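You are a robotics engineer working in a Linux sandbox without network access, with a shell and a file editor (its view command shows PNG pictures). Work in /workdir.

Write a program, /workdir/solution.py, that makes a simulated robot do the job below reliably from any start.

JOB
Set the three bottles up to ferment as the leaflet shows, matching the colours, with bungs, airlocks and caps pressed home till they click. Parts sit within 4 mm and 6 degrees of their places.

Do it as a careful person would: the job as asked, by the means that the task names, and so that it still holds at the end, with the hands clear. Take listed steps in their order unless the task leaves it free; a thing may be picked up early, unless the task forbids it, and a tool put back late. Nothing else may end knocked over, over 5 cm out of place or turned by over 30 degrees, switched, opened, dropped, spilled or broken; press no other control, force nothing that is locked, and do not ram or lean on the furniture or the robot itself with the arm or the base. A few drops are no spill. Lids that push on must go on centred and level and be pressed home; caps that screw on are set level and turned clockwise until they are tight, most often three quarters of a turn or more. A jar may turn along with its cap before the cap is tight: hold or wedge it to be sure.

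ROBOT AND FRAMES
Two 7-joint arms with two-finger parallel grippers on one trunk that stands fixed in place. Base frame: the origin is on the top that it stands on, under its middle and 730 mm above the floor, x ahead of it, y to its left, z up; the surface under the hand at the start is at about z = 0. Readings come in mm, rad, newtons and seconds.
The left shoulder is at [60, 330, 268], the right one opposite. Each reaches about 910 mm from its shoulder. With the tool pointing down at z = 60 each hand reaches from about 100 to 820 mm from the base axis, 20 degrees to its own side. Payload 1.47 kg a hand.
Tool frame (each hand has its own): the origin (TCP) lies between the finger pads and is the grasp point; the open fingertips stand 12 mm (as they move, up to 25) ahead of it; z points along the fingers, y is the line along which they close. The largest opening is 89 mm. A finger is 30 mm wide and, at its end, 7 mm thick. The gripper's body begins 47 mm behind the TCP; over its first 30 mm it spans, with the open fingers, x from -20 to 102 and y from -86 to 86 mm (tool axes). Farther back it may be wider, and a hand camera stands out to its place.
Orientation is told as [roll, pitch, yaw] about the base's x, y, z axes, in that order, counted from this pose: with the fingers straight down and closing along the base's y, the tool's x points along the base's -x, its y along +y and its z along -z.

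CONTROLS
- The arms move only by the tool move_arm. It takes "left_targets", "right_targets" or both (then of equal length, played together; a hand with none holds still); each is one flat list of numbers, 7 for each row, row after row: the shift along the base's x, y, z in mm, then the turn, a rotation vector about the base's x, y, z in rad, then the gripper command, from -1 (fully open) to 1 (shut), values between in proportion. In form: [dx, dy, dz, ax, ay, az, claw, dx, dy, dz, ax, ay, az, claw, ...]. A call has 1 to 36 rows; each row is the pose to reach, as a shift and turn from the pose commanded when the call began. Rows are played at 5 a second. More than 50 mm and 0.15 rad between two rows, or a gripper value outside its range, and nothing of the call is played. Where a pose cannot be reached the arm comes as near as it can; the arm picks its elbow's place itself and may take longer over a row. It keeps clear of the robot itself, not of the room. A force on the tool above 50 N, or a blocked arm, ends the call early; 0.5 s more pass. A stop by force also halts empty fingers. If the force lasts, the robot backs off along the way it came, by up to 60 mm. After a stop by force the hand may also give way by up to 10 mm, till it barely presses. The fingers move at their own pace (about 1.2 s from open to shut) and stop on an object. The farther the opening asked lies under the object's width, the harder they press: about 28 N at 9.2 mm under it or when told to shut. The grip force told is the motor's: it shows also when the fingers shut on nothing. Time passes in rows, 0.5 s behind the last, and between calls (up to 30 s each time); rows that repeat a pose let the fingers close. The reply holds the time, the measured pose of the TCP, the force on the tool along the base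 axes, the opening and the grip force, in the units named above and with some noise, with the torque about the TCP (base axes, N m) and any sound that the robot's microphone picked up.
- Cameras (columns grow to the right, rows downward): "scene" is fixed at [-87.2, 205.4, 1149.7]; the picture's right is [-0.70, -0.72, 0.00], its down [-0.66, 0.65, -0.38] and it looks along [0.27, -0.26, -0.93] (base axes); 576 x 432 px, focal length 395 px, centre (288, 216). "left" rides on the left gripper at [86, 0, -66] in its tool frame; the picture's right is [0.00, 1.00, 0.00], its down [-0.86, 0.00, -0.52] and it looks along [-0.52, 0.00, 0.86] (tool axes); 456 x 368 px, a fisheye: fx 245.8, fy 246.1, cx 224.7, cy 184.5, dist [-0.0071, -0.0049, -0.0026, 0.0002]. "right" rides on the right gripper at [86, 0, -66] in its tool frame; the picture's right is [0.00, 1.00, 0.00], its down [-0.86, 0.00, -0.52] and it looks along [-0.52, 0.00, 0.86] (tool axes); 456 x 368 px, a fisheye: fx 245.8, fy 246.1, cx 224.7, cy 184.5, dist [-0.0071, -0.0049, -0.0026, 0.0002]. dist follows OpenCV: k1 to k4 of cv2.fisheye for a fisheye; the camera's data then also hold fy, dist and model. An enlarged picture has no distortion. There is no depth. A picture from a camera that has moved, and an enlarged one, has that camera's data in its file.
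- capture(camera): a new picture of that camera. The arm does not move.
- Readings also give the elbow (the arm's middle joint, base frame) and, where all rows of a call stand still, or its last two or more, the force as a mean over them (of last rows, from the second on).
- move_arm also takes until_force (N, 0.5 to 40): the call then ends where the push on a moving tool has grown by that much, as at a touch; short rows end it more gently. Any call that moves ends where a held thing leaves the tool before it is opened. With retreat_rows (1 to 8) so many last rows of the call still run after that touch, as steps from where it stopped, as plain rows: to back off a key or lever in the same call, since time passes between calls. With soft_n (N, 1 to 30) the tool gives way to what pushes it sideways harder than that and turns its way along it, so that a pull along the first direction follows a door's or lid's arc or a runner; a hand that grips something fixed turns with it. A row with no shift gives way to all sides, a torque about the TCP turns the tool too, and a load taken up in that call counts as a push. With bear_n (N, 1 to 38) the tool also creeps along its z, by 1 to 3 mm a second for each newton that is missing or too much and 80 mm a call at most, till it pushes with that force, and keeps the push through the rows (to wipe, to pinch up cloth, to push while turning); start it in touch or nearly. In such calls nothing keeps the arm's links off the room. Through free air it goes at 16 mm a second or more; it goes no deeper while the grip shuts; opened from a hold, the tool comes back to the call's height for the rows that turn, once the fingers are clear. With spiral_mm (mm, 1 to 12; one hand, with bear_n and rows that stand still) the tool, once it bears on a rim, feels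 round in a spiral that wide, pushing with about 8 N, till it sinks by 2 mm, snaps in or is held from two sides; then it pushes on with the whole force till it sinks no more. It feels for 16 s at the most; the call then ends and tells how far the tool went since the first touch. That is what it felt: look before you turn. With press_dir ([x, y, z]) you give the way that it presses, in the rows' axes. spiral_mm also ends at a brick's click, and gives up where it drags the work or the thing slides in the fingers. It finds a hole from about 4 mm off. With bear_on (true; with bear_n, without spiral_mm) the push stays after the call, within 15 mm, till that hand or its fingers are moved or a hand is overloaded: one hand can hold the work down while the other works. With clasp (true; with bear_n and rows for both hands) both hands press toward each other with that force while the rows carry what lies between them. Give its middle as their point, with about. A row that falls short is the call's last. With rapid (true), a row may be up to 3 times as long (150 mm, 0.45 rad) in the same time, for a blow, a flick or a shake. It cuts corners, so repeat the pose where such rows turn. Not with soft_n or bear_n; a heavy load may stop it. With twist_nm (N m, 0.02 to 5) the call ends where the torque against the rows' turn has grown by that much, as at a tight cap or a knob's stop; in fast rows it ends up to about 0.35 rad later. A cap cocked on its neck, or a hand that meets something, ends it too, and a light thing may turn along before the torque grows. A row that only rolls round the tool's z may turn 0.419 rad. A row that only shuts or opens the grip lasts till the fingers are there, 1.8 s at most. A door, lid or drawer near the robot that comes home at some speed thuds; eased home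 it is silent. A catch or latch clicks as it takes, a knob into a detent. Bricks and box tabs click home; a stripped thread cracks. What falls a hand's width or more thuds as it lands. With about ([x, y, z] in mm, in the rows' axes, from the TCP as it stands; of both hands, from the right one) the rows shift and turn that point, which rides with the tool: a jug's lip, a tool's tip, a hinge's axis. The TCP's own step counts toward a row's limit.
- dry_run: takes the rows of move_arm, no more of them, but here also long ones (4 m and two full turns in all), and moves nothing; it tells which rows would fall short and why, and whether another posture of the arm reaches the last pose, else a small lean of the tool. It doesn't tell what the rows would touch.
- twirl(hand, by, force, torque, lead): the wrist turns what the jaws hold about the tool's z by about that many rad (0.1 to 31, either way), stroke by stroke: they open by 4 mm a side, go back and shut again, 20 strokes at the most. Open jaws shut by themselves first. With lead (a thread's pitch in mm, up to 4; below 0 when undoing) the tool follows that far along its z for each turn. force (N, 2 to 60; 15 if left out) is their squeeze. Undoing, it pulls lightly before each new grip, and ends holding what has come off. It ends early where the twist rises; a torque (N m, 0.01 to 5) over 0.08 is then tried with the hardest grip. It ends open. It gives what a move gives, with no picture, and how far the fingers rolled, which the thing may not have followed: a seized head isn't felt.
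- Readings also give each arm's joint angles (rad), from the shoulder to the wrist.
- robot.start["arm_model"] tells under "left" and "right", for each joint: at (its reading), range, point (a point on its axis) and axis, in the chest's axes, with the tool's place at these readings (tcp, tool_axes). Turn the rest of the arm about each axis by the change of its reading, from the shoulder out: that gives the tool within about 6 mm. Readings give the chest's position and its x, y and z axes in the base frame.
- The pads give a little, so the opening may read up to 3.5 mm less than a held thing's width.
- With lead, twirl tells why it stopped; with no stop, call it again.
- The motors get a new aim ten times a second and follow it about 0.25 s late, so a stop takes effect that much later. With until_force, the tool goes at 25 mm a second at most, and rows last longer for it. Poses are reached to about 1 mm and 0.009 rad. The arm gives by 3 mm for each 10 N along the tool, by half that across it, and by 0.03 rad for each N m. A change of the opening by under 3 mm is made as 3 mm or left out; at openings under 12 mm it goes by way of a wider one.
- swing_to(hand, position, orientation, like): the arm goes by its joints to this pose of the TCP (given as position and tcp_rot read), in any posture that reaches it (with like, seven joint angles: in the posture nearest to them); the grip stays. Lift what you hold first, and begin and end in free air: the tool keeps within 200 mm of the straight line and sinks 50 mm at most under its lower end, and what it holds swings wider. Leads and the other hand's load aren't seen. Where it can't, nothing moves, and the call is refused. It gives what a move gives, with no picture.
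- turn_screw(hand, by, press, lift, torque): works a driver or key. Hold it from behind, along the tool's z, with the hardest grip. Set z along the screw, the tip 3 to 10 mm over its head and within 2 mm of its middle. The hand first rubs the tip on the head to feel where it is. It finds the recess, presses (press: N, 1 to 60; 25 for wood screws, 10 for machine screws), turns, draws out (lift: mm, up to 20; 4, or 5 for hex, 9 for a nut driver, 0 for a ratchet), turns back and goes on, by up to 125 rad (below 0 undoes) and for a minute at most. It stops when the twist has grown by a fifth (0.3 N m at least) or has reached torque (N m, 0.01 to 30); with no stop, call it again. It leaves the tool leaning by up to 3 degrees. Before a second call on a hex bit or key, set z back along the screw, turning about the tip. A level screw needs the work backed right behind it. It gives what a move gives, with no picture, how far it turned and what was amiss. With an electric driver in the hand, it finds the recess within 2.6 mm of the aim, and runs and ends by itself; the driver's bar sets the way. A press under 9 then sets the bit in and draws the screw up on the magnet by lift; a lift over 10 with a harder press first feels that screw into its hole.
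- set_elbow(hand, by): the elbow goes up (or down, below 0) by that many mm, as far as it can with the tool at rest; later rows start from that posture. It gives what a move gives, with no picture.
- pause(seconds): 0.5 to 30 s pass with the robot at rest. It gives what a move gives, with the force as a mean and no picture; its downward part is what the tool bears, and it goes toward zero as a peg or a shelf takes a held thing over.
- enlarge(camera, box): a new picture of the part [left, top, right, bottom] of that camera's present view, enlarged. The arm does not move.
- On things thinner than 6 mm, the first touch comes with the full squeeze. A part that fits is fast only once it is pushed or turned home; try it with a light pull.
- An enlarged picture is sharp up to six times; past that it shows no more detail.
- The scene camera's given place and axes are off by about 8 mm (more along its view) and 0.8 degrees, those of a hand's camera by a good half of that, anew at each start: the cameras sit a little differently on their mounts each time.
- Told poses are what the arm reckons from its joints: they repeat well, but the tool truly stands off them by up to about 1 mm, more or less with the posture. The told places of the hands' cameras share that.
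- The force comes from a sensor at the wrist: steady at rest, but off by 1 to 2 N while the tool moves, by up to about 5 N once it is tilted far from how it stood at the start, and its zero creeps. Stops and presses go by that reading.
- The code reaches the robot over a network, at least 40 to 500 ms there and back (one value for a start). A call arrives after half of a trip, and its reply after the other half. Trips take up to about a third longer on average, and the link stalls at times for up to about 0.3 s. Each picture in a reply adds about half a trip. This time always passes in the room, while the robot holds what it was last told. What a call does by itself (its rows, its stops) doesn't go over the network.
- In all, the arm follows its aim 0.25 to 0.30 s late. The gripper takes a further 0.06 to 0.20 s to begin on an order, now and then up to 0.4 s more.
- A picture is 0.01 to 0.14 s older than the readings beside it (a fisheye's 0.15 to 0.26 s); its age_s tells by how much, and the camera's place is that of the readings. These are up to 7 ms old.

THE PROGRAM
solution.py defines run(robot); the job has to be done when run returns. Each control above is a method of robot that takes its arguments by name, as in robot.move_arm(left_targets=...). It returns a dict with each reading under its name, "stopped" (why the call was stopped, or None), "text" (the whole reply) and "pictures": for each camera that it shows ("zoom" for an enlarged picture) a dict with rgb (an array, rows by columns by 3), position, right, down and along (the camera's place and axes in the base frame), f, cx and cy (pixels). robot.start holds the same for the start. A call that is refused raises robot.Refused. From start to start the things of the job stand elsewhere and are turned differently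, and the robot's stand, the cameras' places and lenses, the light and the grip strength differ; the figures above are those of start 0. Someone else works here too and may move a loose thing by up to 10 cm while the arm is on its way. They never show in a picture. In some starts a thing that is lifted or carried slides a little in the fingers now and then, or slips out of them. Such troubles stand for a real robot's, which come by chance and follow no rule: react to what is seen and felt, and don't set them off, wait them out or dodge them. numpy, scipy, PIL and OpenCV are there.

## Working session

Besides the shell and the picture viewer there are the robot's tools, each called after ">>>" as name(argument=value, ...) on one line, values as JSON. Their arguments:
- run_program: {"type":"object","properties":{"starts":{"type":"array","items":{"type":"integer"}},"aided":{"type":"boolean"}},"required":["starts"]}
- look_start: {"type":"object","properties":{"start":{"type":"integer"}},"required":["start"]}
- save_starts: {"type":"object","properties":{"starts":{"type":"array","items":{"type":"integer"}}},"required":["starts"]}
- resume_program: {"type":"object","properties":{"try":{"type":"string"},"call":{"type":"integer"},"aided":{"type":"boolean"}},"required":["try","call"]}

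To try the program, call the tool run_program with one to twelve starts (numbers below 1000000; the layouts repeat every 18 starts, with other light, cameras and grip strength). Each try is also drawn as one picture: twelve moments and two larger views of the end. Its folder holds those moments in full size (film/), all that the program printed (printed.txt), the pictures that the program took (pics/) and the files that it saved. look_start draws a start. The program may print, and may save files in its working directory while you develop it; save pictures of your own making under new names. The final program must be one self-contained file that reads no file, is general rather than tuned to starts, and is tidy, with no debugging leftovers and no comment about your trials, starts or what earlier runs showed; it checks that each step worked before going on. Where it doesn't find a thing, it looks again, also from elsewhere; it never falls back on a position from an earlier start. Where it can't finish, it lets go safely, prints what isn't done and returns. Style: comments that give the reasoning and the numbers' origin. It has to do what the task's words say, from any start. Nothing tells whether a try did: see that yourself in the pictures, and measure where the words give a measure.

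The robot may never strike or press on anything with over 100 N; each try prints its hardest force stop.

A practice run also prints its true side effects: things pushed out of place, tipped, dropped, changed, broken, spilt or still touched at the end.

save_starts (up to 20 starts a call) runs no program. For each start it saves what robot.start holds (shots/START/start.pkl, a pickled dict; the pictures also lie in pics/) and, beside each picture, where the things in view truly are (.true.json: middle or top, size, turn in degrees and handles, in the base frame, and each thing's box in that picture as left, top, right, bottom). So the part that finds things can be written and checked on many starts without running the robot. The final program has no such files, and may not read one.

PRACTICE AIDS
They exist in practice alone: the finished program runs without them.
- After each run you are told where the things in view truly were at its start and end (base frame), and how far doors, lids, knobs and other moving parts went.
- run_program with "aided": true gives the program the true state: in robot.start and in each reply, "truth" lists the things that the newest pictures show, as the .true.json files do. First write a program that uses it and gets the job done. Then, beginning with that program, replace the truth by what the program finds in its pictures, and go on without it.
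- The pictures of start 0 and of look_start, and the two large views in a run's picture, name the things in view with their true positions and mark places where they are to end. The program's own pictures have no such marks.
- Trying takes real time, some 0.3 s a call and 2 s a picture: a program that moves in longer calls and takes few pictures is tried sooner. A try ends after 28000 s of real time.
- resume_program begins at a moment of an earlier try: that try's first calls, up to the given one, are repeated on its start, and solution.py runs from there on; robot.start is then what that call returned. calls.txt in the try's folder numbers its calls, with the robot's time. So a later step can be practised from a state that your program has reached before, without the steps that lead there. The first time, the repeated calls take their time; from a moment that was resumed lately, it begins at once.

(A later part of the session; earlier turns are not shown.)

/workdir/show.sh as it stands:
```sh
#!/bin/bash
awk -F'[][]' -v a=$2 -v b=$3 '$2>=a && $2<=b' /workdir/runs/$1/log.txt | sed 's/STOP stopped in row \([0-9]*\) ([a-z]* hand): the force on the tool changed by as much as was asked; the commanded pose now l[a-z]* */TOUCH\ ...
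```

```bash
cd /workdir; ./show.sh 020_start200 673 676 260; ./show.sh 020_start200 728 736 260;  ./show.sh 020_start200 788 796 260; ./show.sh 020_start200 843 850 260; ./show.sh 020_start200 895 925 260; echo; ./show.sh 020_start205 466 474 260; ./show.sh 020_start205 630 650 260; ./show.sh 020_start215 355 360 260; sed -n 1,5p runs/020_start200/calls.txt; grep -n "^ *\(676\|678\|680\|735\) " runs/020_start200/calls.txt | cut -c1-600
```

```text
[673] == survey 47s cap[ 166. -361.4 19.1]/90 thermometer[ 455.4 -439.4 83.3]/0 mounts [array([ 4.7, -1. , 10.9, -0.1, 0.2, -0.3]), array([ 0.4, 0.5, 2.2, -0.3, 0.2, 0. ])]
[673] == next_move 25s right cap [ 166. -361.4 19.1] -> None [ 220. -120. 19.3] cost 37.0 head/tilt [array([-117., 45.]), array([-76., 45.])] contact 8 hc 1.0
[675] R swing to [ 286. -221.6 248.3] at [ 286.2 -222. 247.8] w=47.7 g=0.0 F=[0.6, 0.6, 0.7] 
[676] REFUSED swing_to swing_to was refused: it found no way there; nothing moved
[729] == survey 42s cap[ 157.3 -367.7 7.8]/0 thermometer[ 455.8 -439.5 83.4]/0 mounts [array([ 4.7, -1. , 10.9, -0.1, 0.2, -0.3]), array([ 0.4, 0.5, 2.2, -0.3, 0.2, 0. ])]
[729] == next_move 1s right cap [ 157.3 -367.7 7.8] -> 2 [ 390.3 -106.4 239.5] cost 12.2 head/tilt [array([-15., -30.]), array([-30., -30.])] contact 8 hc 1.0
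[731] R swing to [ 263.4 -285. 248.4] at [ 262.9 -285.3 248.5] w=47.7 g=0.0 F=[-0.5, 0.1, -0.5] 
[732] R swing to [ 159.8 -368.4 126.6] at [ 159.6 -368.3 126.3] w=47.7 g=0.0 F=[-0.3, 0.4, -0.8] 
[734] FIT review cap sup 0.97 d=[ 1.3 -0.4 -0.1] dang=0.0 o=[ 158.6 -368.1 0.2] tilt=0.0 | vs dust cap [-0.4 -0.1 -0.3] tilt 0
[735] R move [ 1.3 -0.4 -73.4] at [ 160.2 -368.2 103.6] w=47.7 g=0.2 F=[-0.5, 0.2, -0.2] 
[735] MISHAP in fetch the right arm fell short of a pose
[736] R move [ 0. 0. 23.] at [ 160. -368.3 126.4] w=47.7 g=0.0 F=[-0.7, 0.3, -0.4] 
[788] R swing to [ 264.7 -473.5 480. ] at [ 263.9 -473.1 479.8] w=88.7 g=0.0 F=[0.3, 0.4, 0.0] 
[789] L swing to [250.2 659. 540. ] at [250.5 659. 540.4] w=47.7 g=0.0 F=[-0.5, -0.1, 0.8] 
[790] L swing to [534.1 437.8 402.1] at [533.8 439. 402. ] w=47.7 g=0.0 F=[-0.6, -0.2, 0.0] 
[791] L swing to [549.2 -4.2 264.2] at [548.1 -3.8 263.8] w=47.7 g=0.0 F=[-0.2, -0.1, 0.1] 
[792] REFUSED swing_to swing_to was refused: it found no way there; nothing moved
[793] L swing to [ 402.6 -221.4 200.9] at [ 403.2 -221.2 201.3] w=47.7 g=0.2 F=[0.0, -0.1, 0.4] 
[794] REFUSED swing_to swing_to was refused: it found no way there; nothing moved
[795] L swing to [ 292.9 -303.9 165.3] at [ 293.9 -304. 165.8] w=47.7 g=0.0 F=[-0.3, -0.4, 0.3] 
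[796] REFUSED swing_to swing_to was refused: it found no way there; nothing moved
[796] MISHAP in fetch swing_to was refused: it found no way there; nothing moved
[843] == survey 42s cap[ 164. -365.4 19. ]/90 thermometer[ 455.3 -439.5 83.3]/0 mounts [array([ 4.7, -1. , 10.9, -0.1, 0.2, -0.3]), array([ 0.4, 0.5, 2.2, -0.3, 0.2, 0. ])]
[843] == next_move 17s right cap [ 164. -365.4 19. ] -> None [ 220. -120. 19.3] cost 37.4 head/tilt [array([78., 45.]), array([-76., 45.])] contact 8 hc 1.0
[845] R swing to [ 294.1 -241.2 248.3] at [ 293.9 -241.3 248. ] w=47.7 g=0.0 F=[0.8, 1.3, 0.5] 
[846] REFUSED swing_to swing_to was refused: it found no way there; nothing moved
[847] R swing to [ 242.1 -355.7 168.9] at [ 241.6 -355.9 168.8] w=47.7 g=0.0 F=[0.2, 1.5, 1.2] 
[848] REFUSED swing_to swing_to was refused: it found no way there; nothing moved
[849] R swing to [ 198.3 -376.3 142.7] at [ 197.9 -375.8 142.9] w=47.7 g=0.0 F=[0.3, 1.4, 1.0] 
[850] REFUSED swing_to swing_to was refused: it found no way there; nothing moved
[850] MISHAP in fetch swing_to was refused: it found no way there; nothing moved
[897] R swing to [ 275.2 -107.1 370. ] at [ 275.2 -106.5 369.7] w=88.7 g=0.1 F=[0.1, 0.0, -0.1] 
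[899] == survey 43s cap[ 157.3 -368. 8. ]/0 thermometer[ 455.7 -439.2 83.3]/0 mounts [array([ 4.7, -1. , 10.9, -0.1, 0.2, -0.3]), array([ 0.4, 0.5, 2.2, -0.3, 0.2, 0. ])]
[899] == next_move 3s right cap [ 157.3 -368. 8. ] -> None [ 245. -270. 7.5] cost 12.9 head/tilt [array([-15., -30.]), array([ 15., -30.])] contact 8 hc 2.5
[901] R swing to [ 264.4 -285. 248.4] at [ 264.5 -285.5 248.1] w=47.1 g=0.1 F=[-0.4, 0.4, -0.2] 
[902] R swing to [ 161.2 -369. 126.6] at [ 160.3 -369.1 126.4] w=47.1 g=0.0 F=[-0.6, 0.6, -0.6] 
[904] FIT review cap sup 0.97 d=[ 1.6 -0. -0.2] dang=0.0 o=[ 158.9 -368. 0.3] tilt=0.0 | vs dust cap [-0.1 -0. -0.2] tilt 0
[905] R move [ 1.6 -0. -73.2] at [ 162.3 -368.8 53.6] w=47.1 g=0.2 F=[-0.7, 0.2, -0.3] 
[906] FIT fetch cap sup 0.95 d=[ 0.2 0.3 -0.1] dang=0.0 o=[ 159.1 -367.7 0.2] tilt=0.0 | vs dust cap [ 0.1 0.3 -0.3] tilt 0
[906] FIT fetch cap sup 0.95 d=[-0.1 0.1 -0.3] dang=0.0 o=[ 158.8 -367.9 0. ] tilt=0.0 | vs dust cap [-0.2 0.1 -0.5] tilt 0
[907] R move [ -0.1 0.1 -22.2] uf=6 at [ 162.2 -369. 31.6] w=47.1 g=0.0 F=[-0.6, 0.0, -0.7] 
[908] R move [0. 0. 0.] at [ 162.2 -369. 31.6] w=38.4 g=23.7 F=[-0.4, 0.5, -0.3] 
[909] R move [ 0. 0. 95.5] at [ 162.4 -368.8 126.8] w=38.4 g=23.0 F=[-0.7, 0.2, -1.0] 
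[909] == fetch 14s True
[910] R swing to [ 248.9 -268.9 101.6] at [ 249.2 -269.1 101.6] w=38.4 g=23.4 F=[-0.7, -0.4, -1.1] 
[911] R move [0. 0. 0.] at [ 249.3 -269. 101.6] w=38.4 g=23.0 F=[-0.7, -0.3, -1.0] 
[912] FIT measure_load cap sup 0.87 d=[-0.4 0.8 0. ] dang=0.1 o=[ 245.5 -269.1 70.1] tilt=0.1 | vs dust cap [ 0.5 -0.1 -0.4] tilt 0
[912] FIT measure_load cap sup 0.87 d=[-0.7 0.7 -0. ] dang=0.2 o=[ 245.2 -269.2 70. ] tilt=0.2 | vs dust cap [ 0.2 -0.2 -0.5] tilt 0
[913] R move [ -0.5 -0.9 -35.1] at [ 248.6 -270.2 66.9] w=38.4 g=23.2 F=[-0.8, 0.0, -0.7] 
[914] R move [ 0.2 0.3 -39.4] uf=4 at [ 248.2 -269.9 31.4] w=38.4 g=23.2 F=[-0.9, -0.3, -0.1] STOP stopped in row 10 (right hand): the force on the tool changed by as much as was asked; the commanded pose now 
[916] R move [ 0. 0. 70.2] at [ 248.5 -269.4 101.7] w=47.7 g=0.1 F=[-0.5, -0.2, -0.8] 
[916] == set_down 10s None
[916] == next_move 0s left cap [ 244.3 -270. 7.4] -> 2 [ 390.3 -106.4 239.5] cost 3.4 head/tilt [array([-165., 0.]), array([-120., 0.])] contact 8 hc 0.0
[918] R swing to [ 281.2 -363.7 290.9] at [ 281.1 -363.9 291.3] w=47.7 g=0.2 F=[0.0, 0.3, -0.4] 
[919] R swing to [ 264.7 -473.5 480. ] at [ 264.4 -474.1 480.1] w=47.7 g=0.0 F=[0.0, 0.3, 0.0] 
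[919] WINDING 0s 3
[920] L swing to [530. 410.5 445.1] at [529.6 411.6 444.7] w=48.0 g=0.0 F=[-0.8, -0.3, 0.9] 
[921] L swing to [490.5 -35.6 408.7] at [490.9 -34.8 408.6] w=48.0 g=0.1 F=[-1.0, -0.1, 0.5] 
[922] L swing to [ 244.3 -270. 122. ] at [ 245.3 -269.4 123.1] w=48.0 g=0.0 F=[-0.8, 0.1, 0.4] 
[924] FIT review cap sup 0.97 d=[ 1.2 -0.2 -0.1] dang=0.0 o=[ 245.5 -270.3 -0.3] tilt=0.1 | vs dust cap [ 1.6 -0.3 -0.8] tilt 0
[925] L move [ 1.3 -0.3 -69.3] at [ 245.4 -270. 52.5] w=48.0 g=0.1 F=[-1.2, -0.1, 0.8] 

[466] L move [ 0. 0. 42.2] at [391.4 103.3 306.4] w=14.1 g=0.2 F=[-0.6, -0.2, 1.6] 
[466] == press 14s None
[466] == next_move 5s left airlock [ 206.4 -353.7 31.3] -> 1 [389.3 0.6 201.5] cost 13.6 head/tilt [array([-74., 61.]), array([ 30., -30.])] contact 69 hc 3.5
[467] WINDING 1s 3
[468] L swing to [ 320.7 -273.4 275.9] at [ 320.3 -273.6 275.7] w=41.3 g=0.1 F=[-0.2, -0.8, 1.4] 
[469] L swing to [ 319.4 -274.7 113.1] at [ 319.4 -274.7 112.5] w=41.3 g=0.1 F=[-0.5, -0.9, 2.3] 
[470] REFUSED swing_to swing_to was refused: it found no way there; nothing moved
[471] L swing to [ 259.7 -296.2 118.1] at [ 259.7 -295.7 117.8] w=41.3 g=0.1 F=[-0.3, -0.8, 1.9] 
[472] REFUSED swing_to swing_to was refused: it found no way there; nothing moved
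[473] L swing to [ 227.7 -304.2 121. ] at [ 227.3 -303.7 120.9] w=41.3 g=0.1 F=[-0.2, -1.1, 2.0] 
[474] REFUSED swing_to swing_to was refused: it found no way there; nothing moved
[474] MISHAP in fetch swing_to was refused: it found no way there; nothing moved
[631] R swing to [ 370. -217.1 370. ] at [ 369.6 -216.1 369.9] w=88.8 g=0.1 F=[-0.2, 0.0, 0.6] 
[634] R swing to [260.7 -43.3 370. ] at [260. -43.5 370.5] w=88.8 g=0.0 F=[-0.6, -0.1, 0.6] 
[636] == survey 53s float[ 170. -273.2 23.5]/0 float[ 283.4 -350.8 23.4]/0 float[293.5 150.5 23.4]/0 cap[ 476.3 -298.7 7.2]/0 cap[ 494.2 -114.5 7.5]/0 thermometer[ 363.9 -446.2 83.1]/0 airlock[ 204.3 -353.9 29.1]/95 mounts [array([ 2.7, 4.8, 6.6, -0.4, 0.1, -0
[636] == next_move 20s right airlock [ 204.3 -353.9 29.1] -> None [220. -95. 16.] cost 10.9 head/tilt [array([109., 40.]), array([-73., 45.])] contact 60 hc 0.0
[638] R swing to [ 283.6 -228.1 248.5] at [ 283.4 -228.1 248.1] w=41.3 g=0.1 F=[-0.5, 0.0, 0.8] 
[639] R swing to [ 201.1 -344.4 126.4] at [ 200.8 -344.3 126.3] w=41.3 g=0.0 F=[-0.2, 0.0, 1.2] 
[641] FIT review float sup 0.91 d=[ 0.1 0.3 -0.1] dang=0.0 o=[ 170.2 -272.8 -0. ] tilt=0.0 | vs airlock float [-0.8 0.2 -0.5] tilt 0
[641] FIT review airlock sup 0.61 d=[ 1.3 -0.5 0.1] dang=1.7 o=[ 216.9 -391.1 16.1] tilt=90.0 | vs dust cap [8.5 6.6 8.1] tilt 0
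[641] FIT review airlock sup 0.99 d=[ 1.3 -0.9 0.7] dang=3.1 o=[ 216.7 -391.6 31.5] tilt=92.5 | vs airlock [-0.4 -0.7 -1.2] tilt 90
[642] R move [ 1.7 -1.1 -41.8] rot 3.1 at [ 202.1 -345.9 84.4] w=41.3 g=0.1 F=[-0.6, -0.6, 0.9] 
[643] FIT fetch airlock sup 0.70 d=[-1. 0.5 0. ] dang=0.2 o=[ 215.8 -391.1 16. ] tilt=90.0 | vs dust cap [7.6 6.8 8. ] tilt 0
[643] FIT fetch airlock sup 0.99 d=[0.2 0. 2.5] dang=1.4 o=[ 216.9 -391.6 33.1] tilt=91.1 | vs airlock [-0.2 -0.7 1.3] tilt 90
[643] FIT fetch airlock sup 0.65 d=[-0.7 0.3 0.1] dang=0.9 o=[ 216.6 -391.1 16.1] tilt=90.0 | vs dust cap [7.9 6.6 8.1] tilt 0
[643] FIT fetch airlock sup 0.95 d=[0.1 0.1 1. ] dang=0.8 o=[ 216.7 -391.5 32. ] tilt=91.7 | vs airlock [-0.3 -0.6 -0.2] tilt 90
[644] R move [ 0.1 -0. -41.6] rot 0.8 uf=6 at [ 202.8 -345.2 42.8] w=41.3 g=0.1 F=[-0.2, -0.4, 1.2] 
[645] R move [0. 0. 0.] at [ 202.8 -345.2 42.8] w=30.4 g=20.6 F=[-0.5, -0.6, 1.1] 
[646] R move [ 0. 0. 83.4] at [ 203.1 -345.8 126.6] w=30.4 g=21.0 F=[-0.4, -0.1, 0.7] 
[647] FIT measure_load airlock sup 0.87 d=[ 0.3 -0. 0.4] dang=0.0 o=[ 217.1 -392.1 116.1] tilt=91.7 | vs airlock [ 0.2 -0.2 0. ] tilt 90
[647] FIT measure_load airlock sup 1.00 d=[ 0.2 -0.1 1.9] dang=0.1 o=[ 217.1 -392.2 117.6] tilt=91.5 | vs airlock [ 0.2 -0.3 1.5] tilt 90
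[647] == fetch 28s True
[648] R swing to [ 298.6 -356.5 126.7] at [ 298.3 -356.6 126.6] w=30.4 g=21.4 F=[-0.3, -0.1, 0.4] 
[649] R swing to [ 296.9 -224.5 144.9] at [ 296.8 -224.6 145. ] w=30.4 g=21.2 F=[0.2, -0.2, 0.4] 
[650] R swing to [ 222.7 -103.4 163.1] at [ 222.7 -103.1 163.1] w=30.4 g=20.4 F=[-0.3, -0.2, 0.5] 
[355] L move [ 0. 0. 97.7] at [560.6 162.2 126.4] w=32.0 g=25.0 F=[0.6, 0.4, -0.5] 
[356] FIT measure_load airlock sup 0.97 d=[ 0.2 -0.3 0.3] dang=0.1 o=[582.1 93. 114.1] tilt=90.0 | vs airlock [ 0.8 -0.3 1.1] tilt 90
[356] FIT measure_load airlock sup 0.98 d=[ 0.2 -0.3 0.4] dang=0.5 o=[582.1 92.9 114.4] tilt=90.4 | vs airlock [ 0.8 -0.3 1.2] tilt 90
[356] == fetch 24s True
[357] REFUSED swing_to swing_to was refused: it found no way there; nothing moved
[358] L swing to [481.4 71.3 224.7] at [481.1 71.2 224.2] w=32.0 g=25.3 F=[0.4, 0.7, -0.3] 
[359] L swing to [381.2 5.3 327.2] at [380.5 4.6 327.6] w=32.0 g=24.7 F=[0.9, -0.3, -0.6] 
[360] L move [0. 0. 0.] at [381. 4.9 327.5] w=32.0 g=25.3 F=[1.0, 0.1, -0.5] 
1 0.9 s move_arm
2 2.1 s move_arm
3 6.0 s swing_to
4 9.4 s swing_to
5 10.3 s move_arm
676:676 1064.8 s swing_to
678:678 1068.1 s move_arm
680:680 1074.0 s swing_to
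735:735 1141.1 s swing_to
```

```bash
cd /workdir; cat tail_dry.py; ls runs/018_start0 runs/018_start1; head -c 2500 runs/018_start0/printed.txt
```

```text
import pickle
def run(robot):
    j = Job(robot); out = []
    for arm in j.arms: arm.move(arm.position + UP * max(0, 380 - arm.position[2]))
    j.travel(j.right, j.polar_posture(j.right, TUCKED)); j.right.swing(j.right.parked)
    a = j.left
    def probe(name, start, end, heading, tilt, opening=48):
        A = tool_axes(heading * DEGREE, tilt * DEGREE); start, end = np.array(start, float), np.array(end, float)
        tw = turn_between(a.axes, A); rows = []
        for p in np.linspace(start, end, 36): rows += [*(p - a.position), *tw, 1 - 2 * opening / 89]
        try: r = robot.dry_run(left_targets=[float(v) for v in rows])
        except robot.Refused as e: r = dict(text='REF ' + str(e))
        out.append((name, start, end, heading, tilt, opening, {k: v for k, v in r.items() if k != 'pictures'}, a.posture, j.right.posture))
    a.set_opening(48)
    a.swing(a.chain.solve(np.array([[200, -100, 200.]]), tool_axes([-60 * DEGREE], [0]))[0][0])
    for z in (30, 110):
        for h, t in ((45, 0), (0, 0), (-45, 0), (-100, 0), (-150, 0), (-100, 30), (-100, 45), (45, -20), (45, -40)):
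            probe('rfoot', (105, -125, z), (75, -262, z), h, t)
    for h, t in ((0, 0), (-45, 0), (-90, 0), (0, -20), (-150, 0), (-150, 30)):
        probe('mast', (200, 0, 30), (20, 0, 30), h, t)
    a.swing(a.chain.solve(np.array([[300, 200, 250.]]), tool_axes([-30 * DEGREE], [0]))[0][0])
    for z in (30, 110):
        for h, t in ((-60, 0), (0, 0), (30, 0), (-60, -20), (-60, 20)):
            probe('own', (185, 115, z), (95, 270, z), h, t)
    a.swing(a.chain.solve(np.array([[350, 330, 250.]]), tool_axes([0 * DEGREE], [0]))[0][0])
    pickle.dump((out, dict(robot.start)), open('dry.pkl', 'wb'))
runs/018_start0:
calls.txt
film
film.png
log.txt
ov
pics
printed.txt
solution.py
st

runs/018_start1:
calls.txt
film
film.png
log.txt
ov
pics
printed.txt
solution.py
st
moved the airlock to a handier place
moved the airlock to a handier place
put the plum bottle in its place
put the cider bottle in its place
put the gooseberry bottle in its place
put the yellow bung in its place
put the green bung in its place
put the purple bung in its place
put the airlock in its place
put the airlock in its place
put the airlock in its place
put the float in its place
the right arm was stopped on its way; looking again
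the float is not in the fingers; looking again
put the float in its place
moved the cap to a handier place
moved the cap to a handier place
moved the cap to a handier place
moved the cap to a handier place
moved the cap to a handier place
moved the cap to a handier place
the fingers met something beside the cap; looking again
the left arm has no clear way; looking again
the left arm has no clear way; looking again
the left arm has no clear way; looking again
the left arm has no clear way; looking again
the left arm has no clear way; looking again
the left arm has no clear way; looking again
the left arm has no clear way
not done: the float over the yellow ring; the cap over the purple ring; the cap over the yellow ring; the cap over the green ring; the thermometer in the socket
```

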